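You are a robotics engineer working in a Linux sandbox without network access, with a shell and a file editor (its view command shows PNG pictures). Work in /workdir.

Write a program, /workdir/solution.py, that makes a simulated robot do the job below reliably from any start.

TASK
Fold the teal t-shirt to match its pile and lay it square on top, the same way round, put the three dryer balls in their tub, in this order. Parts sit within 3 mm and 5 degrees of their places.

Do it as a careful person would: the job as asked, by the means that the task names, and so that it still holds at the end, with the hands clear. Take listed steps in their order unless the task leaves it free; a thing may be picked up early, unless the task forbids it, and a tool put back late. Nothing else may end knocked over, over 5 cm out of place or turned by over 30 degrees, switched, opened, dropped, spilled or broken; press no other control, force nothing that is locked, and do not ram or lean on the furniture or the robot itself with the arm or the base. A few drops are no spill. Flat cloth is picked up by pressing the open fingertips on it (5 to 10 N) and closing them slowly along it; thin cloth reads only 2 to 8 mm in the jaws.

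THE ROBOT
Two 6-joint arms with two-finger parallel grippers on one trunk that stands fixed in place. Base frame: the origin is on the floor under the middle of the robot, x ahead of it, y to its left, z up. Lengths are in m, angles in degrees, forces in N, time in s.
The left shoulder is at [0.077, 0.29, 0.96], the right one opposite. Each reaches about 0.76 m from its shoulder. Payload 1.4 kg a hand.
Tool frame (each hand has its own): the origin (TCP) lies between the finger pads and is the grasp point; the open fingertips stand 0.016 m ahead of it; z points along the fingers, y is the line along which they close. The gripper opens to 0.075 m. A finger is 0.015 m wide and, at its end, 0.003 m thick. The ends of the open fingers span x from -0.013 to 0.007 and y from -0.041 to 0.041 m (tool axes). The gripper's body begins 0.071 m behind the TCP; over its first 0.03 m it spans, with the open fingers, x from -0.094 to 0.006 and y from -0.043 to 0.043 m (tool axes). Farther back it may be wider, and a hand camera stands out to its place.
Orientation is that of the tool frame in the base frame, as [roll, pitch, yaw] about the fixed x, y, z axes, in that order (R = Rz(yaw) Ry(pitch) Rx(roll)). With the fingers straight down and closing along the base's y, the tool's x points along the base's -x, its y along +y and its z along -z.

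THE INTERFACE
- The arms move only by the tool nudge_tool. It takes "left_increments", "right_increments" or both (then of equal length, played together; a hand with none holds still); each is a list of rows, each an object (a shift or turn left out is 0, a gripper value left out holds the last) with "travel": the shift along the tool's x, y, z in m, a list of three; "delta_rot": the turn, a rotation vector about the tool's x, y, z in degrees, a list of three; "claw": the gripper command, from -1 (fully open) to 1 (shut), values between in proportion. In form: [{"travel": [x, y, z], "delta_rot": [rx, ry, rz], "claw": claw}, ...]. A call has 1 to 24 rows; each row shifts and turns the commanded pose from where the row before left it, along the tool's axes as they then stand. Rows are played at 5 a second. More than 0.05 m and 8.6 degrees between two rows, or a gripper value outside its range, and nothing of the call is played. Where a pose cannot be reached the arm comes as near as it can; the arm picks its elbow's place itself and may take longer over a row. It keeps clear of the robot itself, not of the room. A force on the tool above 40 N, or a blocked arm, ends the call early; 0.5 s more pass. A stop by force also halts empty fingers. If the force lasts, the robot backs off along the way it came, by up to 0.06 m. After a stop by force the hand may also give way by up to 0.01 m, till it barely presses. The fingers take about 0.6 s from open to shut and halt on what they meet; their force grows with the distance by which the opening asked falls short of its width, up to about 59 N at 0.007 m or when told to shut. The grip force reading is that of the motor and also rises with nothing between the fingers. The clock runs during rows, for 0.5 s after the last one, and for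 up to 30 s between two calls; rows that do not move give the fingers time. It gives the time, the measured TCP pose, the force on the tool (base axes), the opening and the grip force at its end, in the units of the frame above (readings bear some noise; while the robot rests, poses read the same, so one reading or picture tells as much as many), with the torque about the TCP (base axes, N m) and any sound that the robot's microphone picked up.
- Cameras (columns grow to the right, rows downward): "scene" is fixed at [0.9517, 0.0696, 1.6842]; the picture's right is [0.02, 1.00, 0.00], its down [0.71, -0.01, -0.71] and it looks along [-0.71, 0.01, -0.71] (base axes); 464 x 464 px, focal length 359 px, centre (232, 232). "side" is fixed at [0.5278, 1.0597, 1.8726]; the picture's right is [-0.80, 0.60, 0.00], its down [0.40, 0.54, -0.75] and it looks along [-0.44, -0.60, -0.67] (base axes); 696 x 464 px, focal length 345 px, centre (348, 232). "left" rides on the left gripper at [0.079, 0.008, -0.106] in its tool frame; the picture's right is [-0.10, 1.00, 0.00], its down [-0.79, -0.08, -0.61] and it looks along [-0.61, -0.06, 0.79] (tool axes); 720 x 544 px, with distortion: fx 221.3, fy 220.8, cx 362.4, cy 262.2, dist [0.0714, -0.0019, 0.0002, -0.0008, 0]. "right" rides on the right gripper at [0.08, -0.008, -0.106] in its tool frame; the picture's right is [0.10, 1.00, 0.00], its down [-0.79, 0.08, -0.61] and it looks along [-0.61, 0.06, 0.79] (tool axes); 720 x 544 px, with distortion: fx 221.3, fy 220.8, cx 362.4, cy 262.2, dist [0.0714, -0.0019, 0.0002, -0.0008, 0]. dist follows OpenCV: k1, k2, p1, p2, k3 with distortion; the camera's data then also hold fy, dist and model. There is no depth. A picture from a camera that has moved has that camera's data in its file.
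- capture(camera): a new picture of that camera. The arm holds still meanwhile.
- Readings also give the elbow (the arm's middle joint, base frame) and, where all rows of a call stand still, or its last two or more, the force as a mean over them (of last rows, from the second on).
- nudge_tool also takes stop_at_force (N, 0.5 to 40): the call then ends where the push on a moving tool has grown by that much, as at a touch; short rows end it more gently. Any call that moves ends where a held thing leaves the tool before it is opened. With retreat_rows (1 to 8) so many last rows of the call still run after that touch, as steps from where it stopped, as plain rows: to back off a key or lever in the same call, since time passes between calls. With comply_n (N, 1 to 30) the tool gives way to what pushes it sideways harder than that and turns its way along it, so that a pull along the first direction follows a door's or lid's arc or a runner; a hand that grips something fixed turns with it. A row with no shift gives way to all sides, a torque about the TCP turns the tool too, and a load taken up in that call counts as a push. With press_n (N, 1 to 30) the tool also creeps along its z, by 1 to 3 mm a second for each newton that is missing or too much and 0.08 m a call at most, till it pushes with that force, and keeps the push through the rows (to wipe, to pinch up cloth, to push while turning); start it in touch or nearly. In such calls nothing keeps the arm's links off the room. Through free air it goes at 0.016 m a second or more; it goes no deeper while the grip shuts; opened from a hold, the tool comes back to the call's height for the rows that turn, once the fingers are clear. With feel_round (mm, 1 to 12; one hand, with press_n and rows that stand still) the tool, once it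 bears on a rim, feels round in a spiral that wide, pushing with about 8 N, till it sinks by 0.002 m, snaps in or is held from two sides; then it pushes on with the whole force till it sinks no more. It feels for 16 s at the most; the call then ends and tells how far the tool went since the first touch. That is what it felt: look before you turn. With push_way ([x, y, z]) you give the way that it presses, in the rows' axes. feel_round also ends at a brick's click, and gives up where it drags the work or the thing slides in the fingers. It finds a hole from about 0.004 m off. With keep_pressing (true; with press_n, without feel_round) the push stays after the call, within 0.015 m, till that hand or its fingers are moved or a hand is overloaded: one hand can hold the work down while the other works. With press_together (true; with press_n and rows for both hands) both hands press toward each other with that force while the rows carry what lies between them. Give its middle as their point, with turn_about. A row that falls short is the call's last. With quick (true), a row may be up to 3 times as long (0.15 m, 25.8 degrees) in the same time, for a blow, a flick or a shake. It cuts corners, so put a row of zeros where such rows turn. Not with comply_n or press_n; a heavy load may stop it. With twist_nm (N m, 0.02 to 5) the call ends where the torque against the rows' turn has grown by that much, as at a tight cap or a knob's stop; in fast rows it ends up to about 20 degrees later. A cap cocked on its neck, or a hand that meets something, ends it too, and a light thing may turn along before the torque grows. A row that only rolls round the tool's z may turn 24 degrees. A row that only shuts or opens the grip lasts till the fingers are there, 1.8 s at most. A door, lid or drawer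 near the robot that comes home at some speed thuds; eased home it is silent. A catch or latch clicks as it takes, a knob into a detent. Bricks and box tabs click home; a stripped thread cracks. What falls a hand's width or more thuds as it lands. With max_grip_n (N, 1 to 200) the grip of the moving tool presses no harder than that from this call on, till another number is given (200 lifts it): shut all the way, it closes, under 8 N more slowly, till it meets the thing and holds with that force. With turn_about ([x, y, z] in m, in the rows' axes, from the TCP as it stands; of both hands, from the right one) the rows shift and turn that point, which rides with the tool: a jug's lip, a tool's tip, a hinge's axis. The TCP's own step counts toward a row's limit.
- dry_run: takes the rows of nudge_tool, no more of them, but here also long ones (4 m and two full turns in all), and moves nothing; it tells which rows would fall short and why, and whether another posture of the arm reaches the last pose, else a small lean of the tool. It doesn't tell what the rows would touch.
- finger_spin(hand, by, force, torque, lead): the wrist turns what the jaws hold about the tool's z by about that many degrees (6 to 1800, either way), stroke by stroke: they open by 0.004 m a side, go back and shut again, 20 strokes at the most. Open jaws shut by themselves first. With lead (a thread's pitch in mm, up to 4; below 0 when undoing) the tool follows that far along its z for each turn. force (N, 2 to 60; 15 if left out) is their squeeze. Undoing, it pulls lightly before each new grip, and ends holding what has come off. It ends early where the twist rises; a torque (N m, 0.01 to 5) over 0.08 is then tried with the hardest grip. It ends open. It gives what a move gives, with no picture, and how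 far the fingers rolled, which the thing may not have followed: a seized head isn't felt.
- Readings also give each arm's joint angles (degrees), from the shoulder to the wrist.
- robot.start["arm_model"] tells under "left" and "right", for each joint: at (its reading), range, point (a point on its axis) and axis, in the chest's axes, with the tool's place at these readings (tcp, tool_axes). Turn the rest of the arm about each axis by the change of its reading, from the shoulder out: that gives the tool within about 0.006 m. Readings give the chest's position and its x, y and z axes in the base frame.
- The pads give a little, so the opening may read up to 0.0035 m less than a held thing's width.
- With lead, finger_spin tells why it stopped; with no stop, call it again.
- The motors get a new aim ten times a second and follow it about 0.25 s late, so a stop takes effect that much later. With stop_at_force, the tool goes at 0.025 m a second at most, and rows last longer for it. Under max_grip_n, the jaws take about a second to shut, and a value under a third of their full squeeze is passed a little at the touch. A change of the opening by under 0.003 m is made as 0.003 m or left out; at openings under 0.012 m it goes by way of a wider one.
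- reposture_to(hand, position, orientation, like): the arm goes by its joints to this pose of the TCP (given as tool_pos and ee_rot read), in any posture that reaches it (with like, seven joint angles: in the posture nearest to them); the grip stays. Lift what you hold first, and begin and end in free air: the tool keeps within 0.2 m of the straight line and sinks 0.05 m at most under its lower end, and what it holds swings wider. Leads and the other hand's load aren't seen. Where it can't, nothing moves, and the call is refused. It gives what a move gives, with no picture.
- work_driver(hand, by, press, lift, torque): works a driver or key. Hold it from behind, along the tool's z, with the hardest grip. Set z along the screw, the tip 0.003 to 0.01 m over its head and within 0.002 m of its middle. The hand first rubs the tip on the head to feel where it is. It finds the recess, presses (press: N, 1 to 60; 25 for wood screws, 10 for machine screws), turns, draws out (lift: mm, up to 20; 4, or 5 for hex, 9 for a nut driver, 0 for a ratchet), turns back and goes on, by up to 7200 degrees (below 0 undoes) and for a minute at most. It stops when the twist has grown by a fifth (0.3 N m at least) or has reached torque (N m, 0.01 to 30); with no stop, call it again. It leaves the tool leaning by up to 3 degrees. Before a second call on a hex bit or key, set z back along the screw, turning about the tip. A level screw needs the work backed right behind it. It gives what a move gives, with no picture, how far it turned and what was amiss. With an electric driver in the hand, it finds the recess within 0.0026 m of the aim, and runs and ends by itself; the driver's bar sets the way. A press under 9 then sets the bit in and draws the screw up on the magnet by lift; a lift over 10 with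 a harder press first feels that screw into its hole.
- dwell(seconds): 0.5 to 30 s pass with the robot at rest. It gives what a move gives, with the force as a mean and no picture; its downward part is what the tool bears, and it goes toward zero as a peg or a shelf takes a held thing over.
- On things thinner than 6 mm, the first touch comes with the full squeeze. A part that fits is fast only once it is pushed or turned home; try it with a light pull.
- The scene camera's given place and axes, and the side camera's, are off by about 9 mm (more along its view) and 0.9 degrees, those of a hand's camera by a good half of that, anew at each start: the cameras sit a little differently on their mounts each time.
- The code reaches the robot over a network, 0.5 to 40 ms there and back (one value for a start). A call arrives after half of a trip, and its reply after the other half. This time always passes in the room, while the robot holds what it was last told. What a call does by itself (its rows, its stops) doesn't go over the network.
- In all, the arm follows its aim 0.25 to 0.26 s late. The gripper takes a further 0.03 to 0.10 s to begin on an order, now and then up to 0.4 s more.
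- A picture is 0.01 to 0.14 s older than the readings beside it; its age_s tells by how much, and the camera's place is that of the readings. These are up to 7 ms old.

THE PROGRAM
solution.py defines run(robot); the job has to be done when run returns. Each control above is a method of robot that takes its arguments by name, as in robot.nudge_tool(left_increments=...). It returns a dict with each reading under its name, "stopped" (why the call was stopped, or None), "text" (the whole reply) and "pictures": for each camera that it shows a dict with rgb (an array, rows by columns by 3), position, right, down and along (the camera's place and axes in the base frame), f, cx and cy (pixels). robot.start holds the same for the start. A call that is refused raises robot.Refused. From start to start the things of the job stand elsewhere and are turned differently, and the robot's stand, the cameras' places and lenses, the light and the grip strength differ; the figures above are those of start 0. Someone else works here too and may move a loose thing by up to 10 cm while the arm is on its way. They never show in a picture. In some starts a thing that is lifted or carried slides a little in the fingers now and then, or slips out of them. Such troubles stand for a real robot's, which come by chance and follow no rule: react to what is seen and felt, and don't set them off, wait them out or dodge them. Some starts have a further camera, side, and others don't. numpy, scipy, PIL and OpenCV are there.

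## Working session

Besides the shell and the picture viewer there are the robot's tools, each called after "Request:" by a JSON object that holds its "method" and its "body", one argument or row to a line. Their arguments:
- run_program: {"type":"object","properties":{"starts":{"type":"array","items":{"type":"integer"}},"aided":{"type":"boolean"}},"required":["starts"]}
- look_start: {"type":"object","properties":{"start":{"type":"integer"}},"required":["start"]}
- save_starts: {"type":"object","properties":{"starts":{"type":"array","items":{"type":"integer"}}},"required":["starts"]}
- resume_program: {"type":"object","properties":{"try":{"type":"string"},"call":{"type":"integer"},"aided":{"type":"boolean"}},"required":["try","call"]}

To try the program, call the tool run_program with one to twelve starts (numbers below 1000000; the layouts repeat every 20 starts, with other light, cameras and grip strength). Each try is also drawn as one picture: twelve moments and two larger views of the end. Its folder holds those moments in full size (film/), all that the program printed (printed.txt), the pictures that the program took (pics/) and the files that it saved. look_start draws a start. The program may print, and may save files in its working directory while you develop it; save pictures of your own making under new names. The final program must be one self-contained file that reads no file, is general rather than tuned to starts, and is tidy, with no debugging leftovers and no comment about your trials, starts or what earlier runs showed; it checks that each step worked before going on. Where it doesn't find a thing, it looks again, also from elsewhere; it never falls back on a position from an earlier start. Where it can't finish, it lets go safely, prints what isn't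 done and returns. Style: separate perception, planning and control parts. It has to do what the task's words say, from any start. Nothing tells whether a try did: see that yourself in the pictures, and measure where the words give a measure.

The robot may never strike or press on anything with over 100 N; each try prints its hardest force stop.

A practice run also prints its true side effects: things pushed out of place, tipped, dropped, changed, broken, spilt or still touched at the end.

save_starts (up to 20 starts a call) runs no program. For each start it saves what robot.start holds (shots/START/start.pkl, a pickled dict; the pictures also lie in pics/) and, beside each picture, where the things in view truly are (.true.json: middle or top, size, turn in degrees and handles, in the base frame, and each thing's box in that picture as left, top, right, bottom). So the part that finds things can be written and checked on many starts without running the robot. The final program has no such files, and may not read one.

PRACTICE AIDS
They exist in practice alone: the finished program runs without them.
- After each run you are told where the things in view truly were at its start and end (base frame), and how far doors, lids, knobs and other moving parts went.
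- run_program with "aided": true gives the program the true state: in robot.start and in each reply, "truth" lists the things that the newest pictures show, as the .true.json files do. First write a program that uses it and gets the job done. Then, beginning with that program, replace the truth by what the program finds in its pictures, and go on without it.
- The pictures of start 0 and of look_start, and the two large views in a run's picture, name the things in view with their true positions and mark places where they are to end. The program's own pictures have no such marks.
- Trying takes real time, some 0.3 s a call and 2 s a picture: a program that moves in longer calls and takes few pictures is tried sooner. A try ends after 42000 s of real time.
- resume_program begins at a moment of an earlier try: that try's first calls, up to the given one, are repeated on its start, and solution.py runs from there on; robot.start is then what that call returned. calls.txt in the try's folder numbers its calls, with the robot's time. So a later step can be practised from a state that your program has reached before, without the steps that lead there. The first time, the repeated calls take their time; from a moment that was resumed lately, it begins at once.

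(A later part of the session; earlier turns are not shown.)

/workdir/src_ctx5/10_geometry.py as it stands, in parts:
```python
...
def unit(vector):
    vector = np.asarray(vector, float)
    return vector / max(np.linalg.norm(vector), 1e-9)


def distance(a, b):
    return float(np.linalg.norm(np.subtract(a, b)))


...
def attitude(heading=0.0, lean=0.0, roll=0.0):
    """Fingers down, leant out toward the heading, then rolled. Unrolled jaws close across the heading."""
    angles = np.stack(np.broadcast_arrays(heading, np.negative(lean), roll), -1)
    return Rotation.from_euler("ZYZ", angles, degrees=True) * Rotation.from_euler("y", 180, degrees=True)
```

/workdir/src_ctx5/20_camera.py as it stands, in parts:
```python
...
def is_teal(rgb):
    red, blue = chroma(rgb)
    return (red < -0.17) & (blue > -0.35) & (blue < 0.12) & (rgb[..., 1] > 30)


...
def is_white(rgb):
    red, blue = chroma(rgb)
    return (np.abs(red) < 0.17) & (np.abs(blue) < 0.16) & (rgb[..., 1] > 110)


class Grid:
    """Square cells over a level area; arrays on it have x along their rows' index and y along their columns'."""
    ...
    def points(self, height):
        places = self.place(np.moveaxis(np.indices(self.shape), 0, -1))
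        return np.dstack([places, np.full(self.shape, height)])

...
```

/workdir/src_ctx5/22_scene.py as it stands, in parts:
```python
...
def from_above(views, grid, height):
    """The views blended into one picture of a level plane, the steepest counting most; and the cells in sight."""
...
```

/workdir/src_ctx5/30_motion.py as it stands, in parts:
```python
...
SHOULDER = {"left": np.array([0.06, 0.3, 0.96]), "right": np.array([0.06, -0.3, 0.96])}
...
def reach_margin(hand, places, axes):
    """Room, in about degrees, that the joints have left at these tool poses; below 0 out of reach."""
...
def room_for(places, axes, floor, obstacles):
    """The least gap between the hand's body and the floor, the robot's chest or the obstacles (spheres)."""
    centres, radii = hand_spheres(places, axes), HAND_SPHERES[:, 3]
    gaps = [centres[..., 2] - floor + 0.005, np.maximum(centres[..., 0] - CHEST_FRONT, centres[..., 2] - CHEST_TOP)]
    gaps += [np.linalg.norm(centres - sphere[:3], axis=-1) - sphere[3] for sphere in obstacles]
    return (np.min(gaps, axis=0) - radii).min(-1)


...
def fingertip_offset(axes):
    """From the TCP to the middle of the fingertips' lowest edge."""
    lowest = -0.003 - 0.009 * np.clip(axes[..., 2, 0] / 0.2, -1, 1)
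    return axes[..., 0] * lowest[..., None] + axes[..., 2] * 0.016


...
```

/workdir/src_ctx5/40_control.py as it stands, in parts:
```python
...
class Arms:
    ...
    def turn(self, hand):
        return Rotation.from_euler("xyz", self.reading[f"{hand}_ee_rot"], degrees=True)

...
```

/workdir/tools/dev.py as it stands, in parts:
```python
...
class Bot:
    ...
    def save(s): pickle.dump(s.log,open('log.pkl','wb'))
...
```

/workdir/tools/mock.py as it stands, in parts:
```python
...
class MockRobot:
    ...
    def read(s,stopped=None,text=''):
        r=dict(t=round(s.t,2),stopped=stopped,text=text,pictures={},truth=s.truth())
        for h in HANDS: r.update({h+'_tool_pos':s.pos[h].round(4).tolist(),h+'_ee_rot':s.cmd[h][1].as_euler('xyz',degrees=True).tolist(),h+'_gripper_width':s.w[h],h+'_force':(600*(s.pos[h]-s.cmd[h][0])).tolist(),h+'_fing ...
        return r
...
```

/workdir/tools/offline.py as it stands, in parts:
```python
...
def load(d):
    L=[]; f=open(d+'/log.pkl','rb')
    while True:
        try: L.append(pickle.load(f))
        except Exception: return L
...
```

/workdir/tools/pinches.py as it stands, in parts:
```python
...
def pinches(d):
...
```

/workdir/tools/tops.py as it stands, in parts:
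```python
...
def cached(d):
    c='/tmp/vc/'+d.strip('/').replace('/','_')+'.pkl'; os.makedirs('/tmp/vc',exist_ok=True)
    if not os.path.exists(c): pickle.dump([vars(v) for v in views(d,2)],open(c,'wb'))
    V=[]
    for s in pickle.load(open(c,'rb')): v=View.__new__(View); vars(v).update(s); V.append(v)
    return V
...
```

View /workdir/view/a.png

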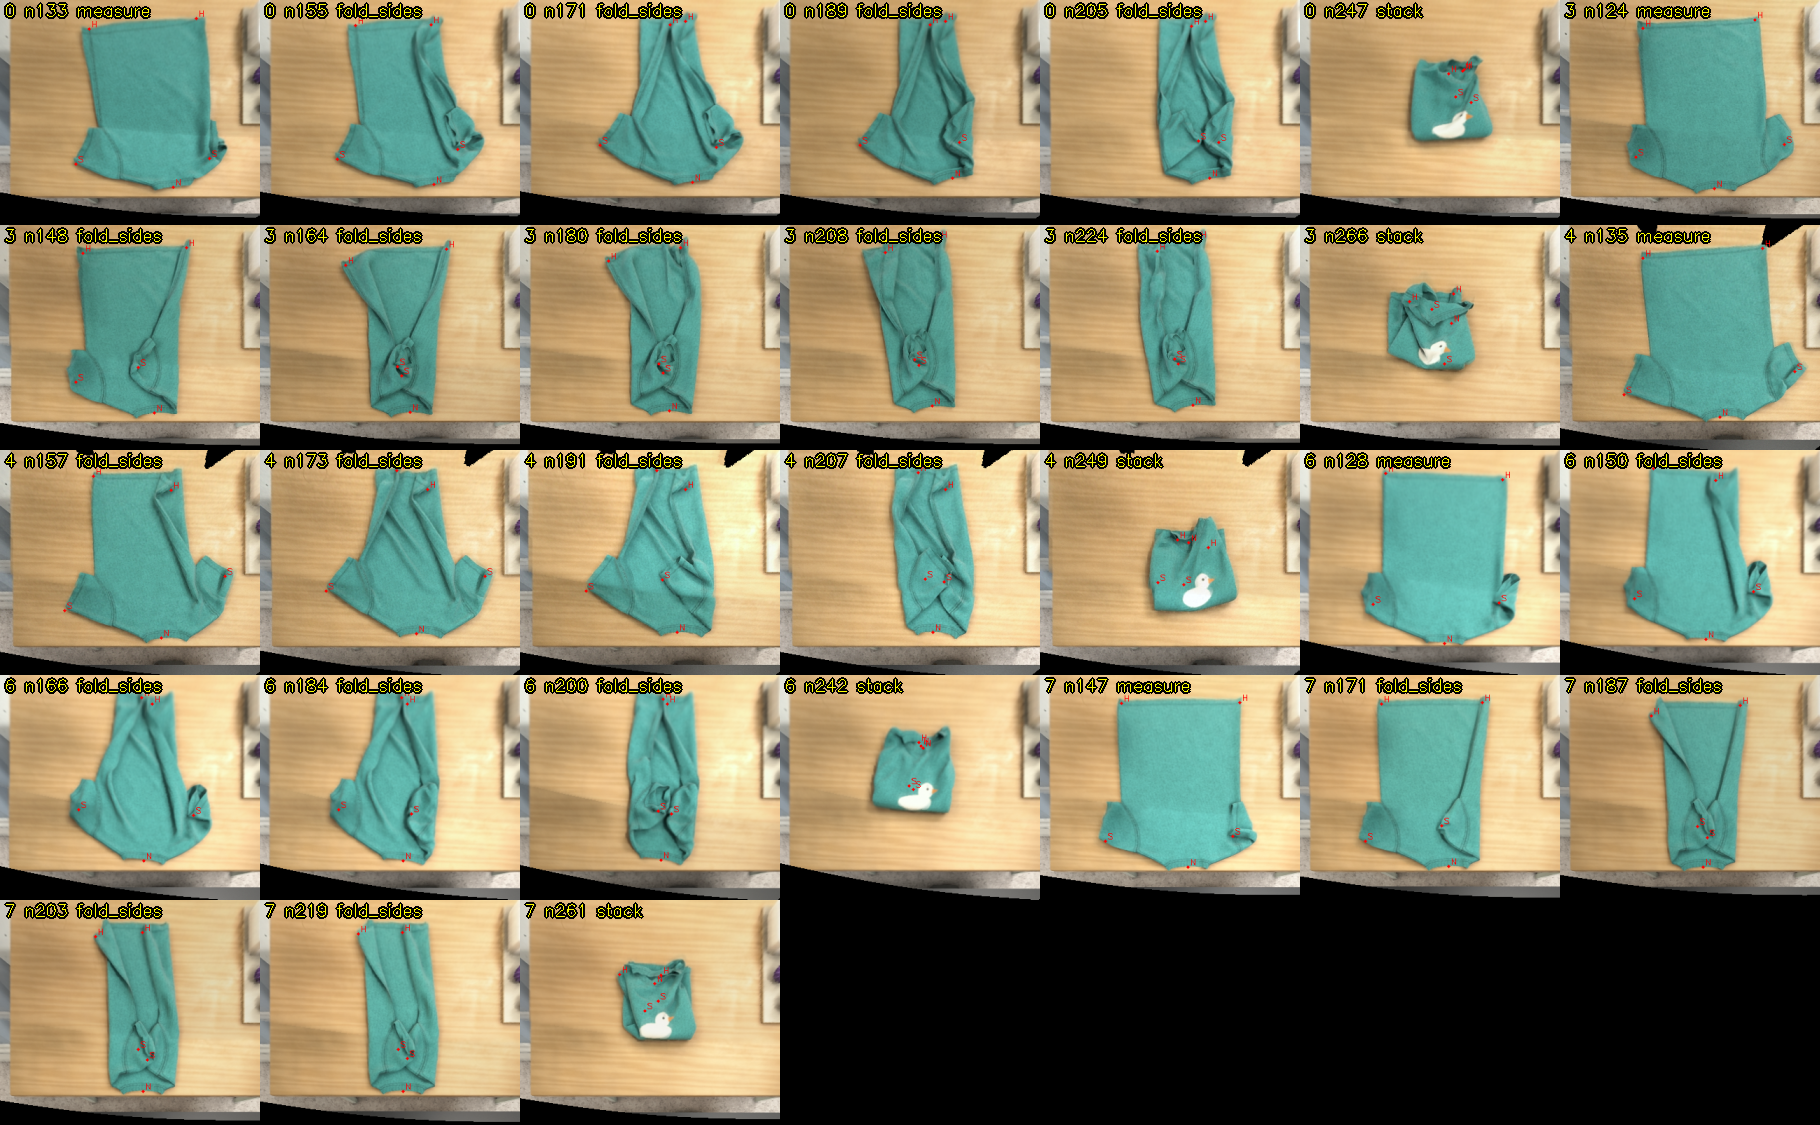

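```bash
cd /workdir; cat > /tmp/r.py <<'E'
exec(open('/workdir/tools/pinches.py').read().split("if __name__")[0])
for lean in (24,30,33,36,39,42,45):
    out=[]
    for press in (0.012,0.03):
        best=0
        for r in np.arange(0.45,0.75,0.002):
            t=attitude(0,lean); ax=t.as_matrix(); p=np.array([0.06+r,0.3,0.74])-fingertip_offset(ax)
            if min(reach_margin('left',p-[0,0,press],ax),reach_margin('left',p+[0,0,0.07],ax))>1.5: best=r
        out.append(round(best,3))
    print(lean,out,'room %.3f'%room_for(p,ax,0.74,[]))
# stiffness data
rows=[]
for d in sorted(glob.glob('runs/009_start*')):
    for p in pinches(d):
        r=distance(p['tip'][:2],SHOULDER[p['h']][:2]); rows.append((r,p['fz'],p['tip'][2],p['lean'],p['w']))
rows=np.array(rows)
for a,b in ((0,.25),(.25,.3),(.3,.35),(.35,.4),(.4,.45),(.45,.5),(.5,.55),(.55,.6),(.6,.7)):
    m=(rows[:,0]>=a)&(rows[:,0]<b)
    if m.any(): print(a,b,m.sum(),'fz',np.percentile(rows[m,1],[10,50,90]).round(1),'tipz',np.percentile(rows[m,2],[10,50,90]).round(3),'lean',np.median(rows[m,3]).round(),'empty',(rows[m,4]<0.0008).sum())
# anything moved by itself?
for d in sorted(glob.glob('runs/00[89]_start*')):
    L=load(d); last={}
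    for e in L:
        T=e.get('truth') or []
        for name in ('folded teal t-shirt','ball tub','dryer ball'):
            c=[np.array(t['centre']) for t in T if t['name']==name]
            for q in c:
                if name in last and min(distance(q,o) for o in last[name])>0.01 and 'move_ball' not in e.get('stack',[]): print(d,e.get('n'),name,q,e['stack'][-5:])
                last.setdefault(name,[]).append(q) if e['name']!='start' and name in last and len(last[name])<400 and min(distance(q,o) for o in last[name])>0.002 else None
            if e['name']=='start' and c: last[name]=c
E
python /tmp/r.py | cut -c1-200 | head -70
```

```text
24 [np.float64(0.574), np.float64(0.574)] room 0.064
30 [np.float64(0.602), np.float64(0.602)] room 0.052
33 [np.float64(0.616), np.float64(0.616)] room 0.045
36 [np.float64(0.63), np.float64(0.63)] room 0.038
39 [np.float64(0.642), np.float64(0.642)] room 0.031
42 [np.float64(0.656), np.float64(0.656)] room 0.024
45 [np.float64(0.668), np.float64(0.668)] room 0.016
0 0.25 4 fz [13.9 19.2 23.8] tipz [0.74  0.742 0.745] lean 15.0 empty 0
0.25 0.3 20 fz [ 7.8  9.6 12.6] tipz [0.739 0.741 0.744] lean 0.0 empty 0
0.3 0.35 7 fz [ 5.7  9.3 11.8] tipz [0.742 0.743 0.747] lean 0.0 empty 0
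0.35 0.4 13 fz [4.9 5.7 8.9] tipz [0.743 0.744 0.747] lean 1.0 empty 1
0.4 0.45 25 fz [3.1 4.9 6.6] tipz [0.742 0.744 0.748] lean 1.0 empty 0
0.45 0.5 21 fz [2.4 5.2 7.3] tipz [0.743 0.745 0.748] lean 6.0 empty 2
0.5 0.55 12 fz [2.2 4.4 6.5] tipz [0.741 0.745 0.749] lean 21.0 empty 0
0.55 0.6 18 fz [0.3 3.2 6.4] tipz [0.732 0.737 0.751] lean 29.0 empty 9
0.6 0.7 73 fz [0.2 3.2 5.9] tipz [0.735 0.746 0.753] lean 43.0 empty 30
runs/008_start10 63 dryer ball [ 0.513 -0.155  0.773] ['look', 'look_at_shirt', 'go_to_lookouts', 'move', 'send']
runs/008_start10 75 dryer ball [ 0.528 -0.209  0.773] ['look', 'look_at_shirt', 'go_to_lookouts', 'move', 'send']
runs/008_start11 132 dryer ball [ 0.462 -0.251  0.764] ['main', 'transport', 'carry', 'move', 'send']
runs/008_start11 135 folded teal t-shirt [ 0.411 -0.38   0.771] ['main', 'transport', 'carry', 'move', 'send']
runs/008_start11 135 dryer ball [ 0.448 -0.251  0.764] ['main', 'transport', 'carry', 'move', 'send']
runs/008_start6 142 dryer ball [ 0.449 -0.162  0.773] ['main', 'transport', 'carry', 'move', 'send']
runs/008_start9 121 folded teal t-shirt [ 0.377 -0.396  0.771] ['main', 'transport', 'carry', 'move', 'send']
```

```bash
cd /workdir; cat > /tmp/r.py <<'E'
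__name__='x'
exec(open('/workdir/tools/pinches.py').read()); exec(open('/workdir/tools/tops.py').read())
rows=[]
for d in sorted(glob.glob('runs/009_start*')):
    V=[v for v in cached(d) if 'look_closer' in v.stack]
    for p in pinches(d):
        v=[v for v in V if v.hand==p['h'] and v.n<p['n']][-1]
        j=v.turn.apply([0,1,0]); jj=unit(j[:2]); g=Grid(p['tip'][:2]-0.08,p['tip'][:2]+0.08)
        rgb,seen=from_above([v],g,0.744); m=(is_teal(rgb)|is_white(rgb))&seen
        P=g.points(0)[...,:2]
        cov=[m[np.linalg.norm(P-(p['tip'][:2]+s*0.022*jj),axis=-1)<0.007].mean() for s in (-1,1)]
        s=1 if cov[1]>cov[0] else -1
        r=distance(p['tip'][:2],SHOULDER[p['h']][:2])
        rows.append((r,np.degrees(np.arcsin(j[2]*s)),p['fz'],p['fz2'],p['w']*1000,max(cov),min(cov),np.degrees(np.arccos(-v.turn.apply([0,0,1])[2])),int(d.split('start')[1]),p['n']))
rows=np.array(rows); np.save('/tmp/pin.npy',rows)
import itertools
print('slant: + = finger on the cloth is HIGHER')
R=rows[rows[:,0]>0.35]
for a,b in ((-9,-4),(-4,-2.5),(-2.5,-1),(-1,1),(1,2.5),(2.5,4),(4,9)):
    out=[]
    for f0,f1 in ((-9,2),(2,4),(4,6),(6,30)):
        m=(R[:,1]>=a)&(R[:,1]<b)&(R[:,2]>=f0)&(R[:,2]<f1); out.append('%d/%d'%((R[m,4]<0.8).sum(),m.sum()))
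    print(a,b,out)
np.set_printoptions(precision=1,suppress=True)
for r in rows[rows[:,4]<0.8]: print('%.2f'%r[0],r[1:])
E
OMP_NUM_THREADS=1 python /tmp/r.py | cut -c1-150
```

```text
slant: + = finger on the cloth is HIGHER
-9 -4 ['0/0', '0/2', '1/2', '0/4']
-4 -2.5 ['11/11', '4/7', '1/2', '0/6']
-2.5 -1 ['0/2', '2/9', '4/10', '0/6']
-1 1 ['2/10', '4/17', '3/21', '0/12']
1 2.5 ['1/5', '1/8', '0/9', '0/3']
2.5 4 ['0/2', '0/2', '6/8', '2/3']
4 9 ['0/0', '0/0', '0/1', '0/0']
0.67 [  1.    3.9   2.3   0.    1.    0.   34.5   0.  119. ]
0.66 [ 2.9  5.2  3.7  0.   0.9  0.  38.2  1.  90. ]
0.65 [ 3.7  8.5  4.8  0.   1.   0.  37.8  1.  96. ]
0.65 [  3.1   4.9   4.8   0.    1.    0.   38.5   1.  102. ]
0.65 [  3.5   4.4   4.2   0.    1.    0.   37.6   1.  176. ]
0.65 [  3.2   5.1   3.1   0.    1.    0.   38.2   1.  182. ]
0.66 [  2.7   8.2   4.7   0.    1.    0.   37.8   1.  233. ]
0.66 [  3.    4.9   2.4   0.    1.    0.   37.5   1.  239. ]
0.65 [  2.8   4.9   7.3   0.    1.    0.   37.8   1.  245. ]
0.66 [-2.2  4.2  1.6  0.   1.   0.  41.8 13.  93. ]
0.65 [-1.6  5.7  5.1  0.   1.   0.  41.5 13.  99. ]
0.64 [ -2.1   2.7   0.3   0.    1.    0.   41.6  13.  213. ]
0.64 [ -1.4   5.7   5.    0.    1.    0.   41.1  13.  219. ]
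0.67 [ -0.2   0.4   1.6   0.    1.    0.   39.9  16.  115. ]
0.64 [ -2.7  -5.9  -1.5   0.    1.    0.   47.8  16.  144. ]
0.64 [ -2.1   2.9   0.5   0.    1.    0.   46.2  16.  150. ]
0.64 [ -2.1   5.5   2.2   0.    1.    0.   45.8  16.  156. ]
0.63 [ -4.   -1.7  -0.5   0.    1.    0.   48.1  16.  171. ]
0.64 [ -2.7   1.4   0.    0.    1.    0.   45.8  16.  177. ]
0.63 [ -2.7   3.8   3.    0.    1.    0.1  46.1  16.  183. ]
0.64 [ -3.6  -0.3  -1.1   0.    1.    0.   47.4  16.  198. ]
0.64 [ -3.1   2.5   1.9   0.    1.    0.   46.6  16.  204. ]
0.63 [ -2.9   1.8   3.3   0.    1.    0.1  46.3  16.  210. ]
0.62 [ -0.2   2.4   1.5   0.    1.    0.   31.   16.  309. ]
0.64 [ 0.4  4.4  1.   0.   1.   0.  43.1  2.  90. ]
0.64 [  0.1  -0.3   1.8   0.    0.7   0.   37.3   3.  189. ]
0.64 [  0.4   5.    5.4   0.    1.    0.   37.1   3.  195. ]
0.64 [  0.8   2.2   0.1   0.    1.    0.   45.9   4.  121. ]
0.46 [ 0.8  4.9  4.9  0.   1.   0.   5.5  5.  43. ]
0.48 [-0.9  3.4  2.6  0.   1.   0.   8.1  5.  61. ]
0.63 [  1.6  -0.1  -0.9   0.    1.    0.   44.7   5.  100. ]
0.64 [  1.2   2.6   1.8   0.    1.    0.   42.    8.  136. ]
0.56 [ -3.7   0.7   0.7   0.    1.    0.   31.9   9.  117. ]
0.57 [ -3.3   3.1   3.1   0.    1.    0.   31.3   9.  123. ]
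0.57 [ -2.9   4.6   3.3   0.    1.    0.1  31.3   9.  129. ]
0.59 [ -3.7   0.8  -1.7   0.    1.    0.   44.6   9.  150. ]
0.58 [ -3.2   1.1  -1.3   0.    1.    0.   44.1   9.  156. ]
0.58 [ -3.9   3.    0.5   0.    1.    0.   44.8   9.  162. ]
0.59 [ -3.   -0.6  -2.2   0.    1.    0.   44.2   9.  183. ]
0.59 [ -3.3  -0.8  -0.4   0.    1.    0.   44.2   9.  189. ]
0.58 [ -3.3   1.9   0.5   0.    1.    0.   44.3   9.  195. ]
0.39 [ -4.1   5.3   5.6   0.    1.    0.    5.    9.  227. ]
```

```bash
cd /workdir; for s in 0 3 4 6 7; do echo "-- $s"; sed -n '/== stack/,$p' runs/009_start$s/notes.txt | grep -v balls | cut -c1-260 | head -14; done; ls runs/009_start6 runs/009_start6/film
```

```text
-- 0
234 t=221 == stack min 91 ([[570, 197, 745], [583, 151, 757], [488, 133, 765], [505, 177, 766], [578, 156, 778]], 0.787)
244 t=228   pile Box([0.414, -0.381] hd 5.9 L 0.227 W 0.205)
250 t=233   box Box([0.489, 0.198] hd 6.0 L 0.221 W 0.210) match 0.88
256 t=238   closer left [0.376, 0.266] [0.0, -6.0]
257 t=238   closer right [0.386, 0.106] [0.0, 24.0]
257 t=238 PRINT stack: the hands would meet
257 t=238   let go ([[570, 197, 745], [583, 151, 757], [488, 133, 765], [505, 177, 766], [578, 156, 779]], 0.787)
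257 t=238 == stack min 93 ([[570, 197, 745], [583, 151, 757], [488, 133, 765], [505, 177, 766], [578, 156, 779]], 0.787)
269 t=247   pile Box([0.413, -0.382] hd 6.1 L 0.229 W 0.205)
275 t=252   box Box([0.489, 0.199] hd 7.0 L 0.223 W 0.209) match 0.88
281 t=257   closer left [0.374, 0.264] [0.0, -6.0]
282 t=257   closer right [0.384, 0.104] [-2.0, 24.0]
284 t=261   held {'left': [0.397, 0.267], 'right': [0.401, 0.109]} [(0.006, 15, -75), (0.0044, 25, -263)] ([[569, 195, 745], [579, 145, 756], [478, 131, 766], [504, 176, 767], [575, 152, 778]], 0.788)
286 t=263   carried {'left': [0.49, 0.274, 0.902], 'right': [0.506, 0.144, 0.902]} {'left': [0.45, 0.269, 1.048], 'right': [0.466, 0.139, 1.048]} [0.0058, 0.0043]
-- 3
253 t=235 == stack min 95 ([[562, 308, 748], [584, 182, 761], [384, 208, 767], [539, 244, 751], [499, 188, 777]], 0.814)
263 t=242   pile Box([0.387, -0.372] hd 0.3 L 0.225 W 0.202)
269 t=246   box Box([0.482, 0.248] hd 0.0 L 0.227 W 0.231) match 0.86
275 t=251   closer left [0.394, 0.328] [0.0, 2.0]
276 t=251   closer right [0.364, 0.168] [-10.0, 18.0]
278 t=259   held {'left': [0.418, 0.327], 'right': [0.38, 0.183]} [(0.0068, 15, -82), (0.0068, 30, 83)] ([[563, 308, 749], [584, 183, 761], [381, 231, 752], [539, 244, 751], [489, 189, 775]], 0.813)
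278 t=259 LATE
281 t=262   let go ([[564, 308, 749], [584, 183, 761], [382, 229, 755], [539, 244, 752], [491, 188, 775]], 0.813)
357 t=330 missing 0
-- 4
236 t=215 == stack min 93 ([[525, 229, 749], [502, 140, 755], [396, 211, 745], [402, 285, 761], [515, 195, 765]], 0.79)
246 t=222   pile Box([0.365, -0.384] hd 1.4 L 0.224 W 0.197)
252 t=226   box Box([0.441, 0.192] hd 8.0 L 0.237 W 0.226) match 0.88
258 t=231   closer left [0.32, 0.254] [-2.0, 6.0]
259 t=231   closer right [0.34, 0.096] [4.0, 8.0]
261 t=235   held {'left': [0.344, 0.254], 'right': [0.353, 0.108]} [(0.0053, 15, -75), (0.0053, 26, -262)] ([[526, 230, 748], [499, 139, 756], [397, 214, 745], [400, 284, 762], [551, 205, 747]], 0.782)
263 t=238   carried {'left': [0.444, 0.276, 0.911], 'right': [0.465, 0.13, 0.911]} {'left': [0.402, 0.27, 1.057], 'right': [0.423, 0.124, 1.057]} [0.0053, 0.005]
265 t=243 LATE
268 t=246   let go ([[455, -363, 783], [527, -451, 743], [531, -415, 755], [519, -300, 778], [517, -411, 742]], 0.869)
343 t=311 missing 0
-- 6
229 t=213 == stack min 80 ([[589, 225, 756], [578, 218, 757], [454, 241, 750], [465, 253, 753], [572, 212, 761]], 0.789)
239 t=221   pile Box([0.407, -0.374] hd -3.6 L 0.227 W 0.201)
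245 t=226   box Box([0.502, 0.236] hd -5.0 L 0.226 W 0.213) match 0.90
251 t=231   closer left [0.398, 0.326] [-6.0, -2.0]
252 t=231   closer right [0.384, 0.166] [-2.0, 8.0]
254 t=238   held {'left': [0.42, 0.327], 'right': [0.404, 0.182]} [(0.0073, 15, -90), (0.0073, 31, 83)] ([[589, 226, 756], [578, 220, 757], [455, 243, 750], [466, 255, 753], [572, 212, 763]], 0.788)
256 t=241   carried {'left': [0.516, 0.318, 0.904], 'right': [0.504, 0.18, 0.904]} {'left': [0.475, 0.321, 1.05], 'right': [0.463, 0.184, 1.05]} [0.007, 0.007]
259 t=249   carried {'left': [0.361, -0.291, 1.06], 'right': [0.352, -0.428, 1.06]} {'left': [0.321, -0.288, 0.794], 'right': [0.312, -0.426, 0.794]} [0.0067, 0.007]
261 t=251   let go ([[497, -407, 791], [504, -422, 789], [391, -368, 803], [396, -363, 793], [525, -395, 783]], 0.828)
261 t=251 == check_stack min 100 ([[497, -407, 791], [504, -422, 789], [391, -368, 803], [396, -363, 793], [525, -395, 783]], 0.828)
264 t=256 LATE
265 t=257   let go ([[497, -407, 791], [504, -422, 789], [391, -368, 803], [396, -363, 793], [525, -395, 783]], 0.828)
340 t=322 missing 0
-- 7
248 t=235 == stack min 99 ([[570, 335, 744], [566, 219, 751], [464, 265, 774], [493, 226, 745], [542, 236, 770]], 0.795)
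258 t=243   pile Box([0.381, -0.388] hd 5.5 L 0.227 W 0.200)
264 t=247   box Box([0.488, 0.228] hd 1.0 L 0.214 W 0.195) match 0.91
270 t=252   closer left [0.4, 0.306] [-2.0, -2.0]
271 t=252   closer right [0.38, 0.146] [-8.0, 14.0]
272 t=254 LATE
275 t=257   let go ([[568, 337, 744], [565, 217, 752], [463, 265, 773], [491, 225, 745], [542, 236, 770]], 0.798)
365 t=335 missing 0
runs/009_start6:
calls.txt
film
film.png
log.pkl
notes.txt
pics
printed.txt
solution.py

runs/009_start6/film:
00_0s.png
01_24s.png
02_47s.png
03_60s.png
04_83s.png
05_104s.png
06_131s.png
07_166s.png
08_206s.png
09_221s.png
10_271s.png
11_322s.png
```

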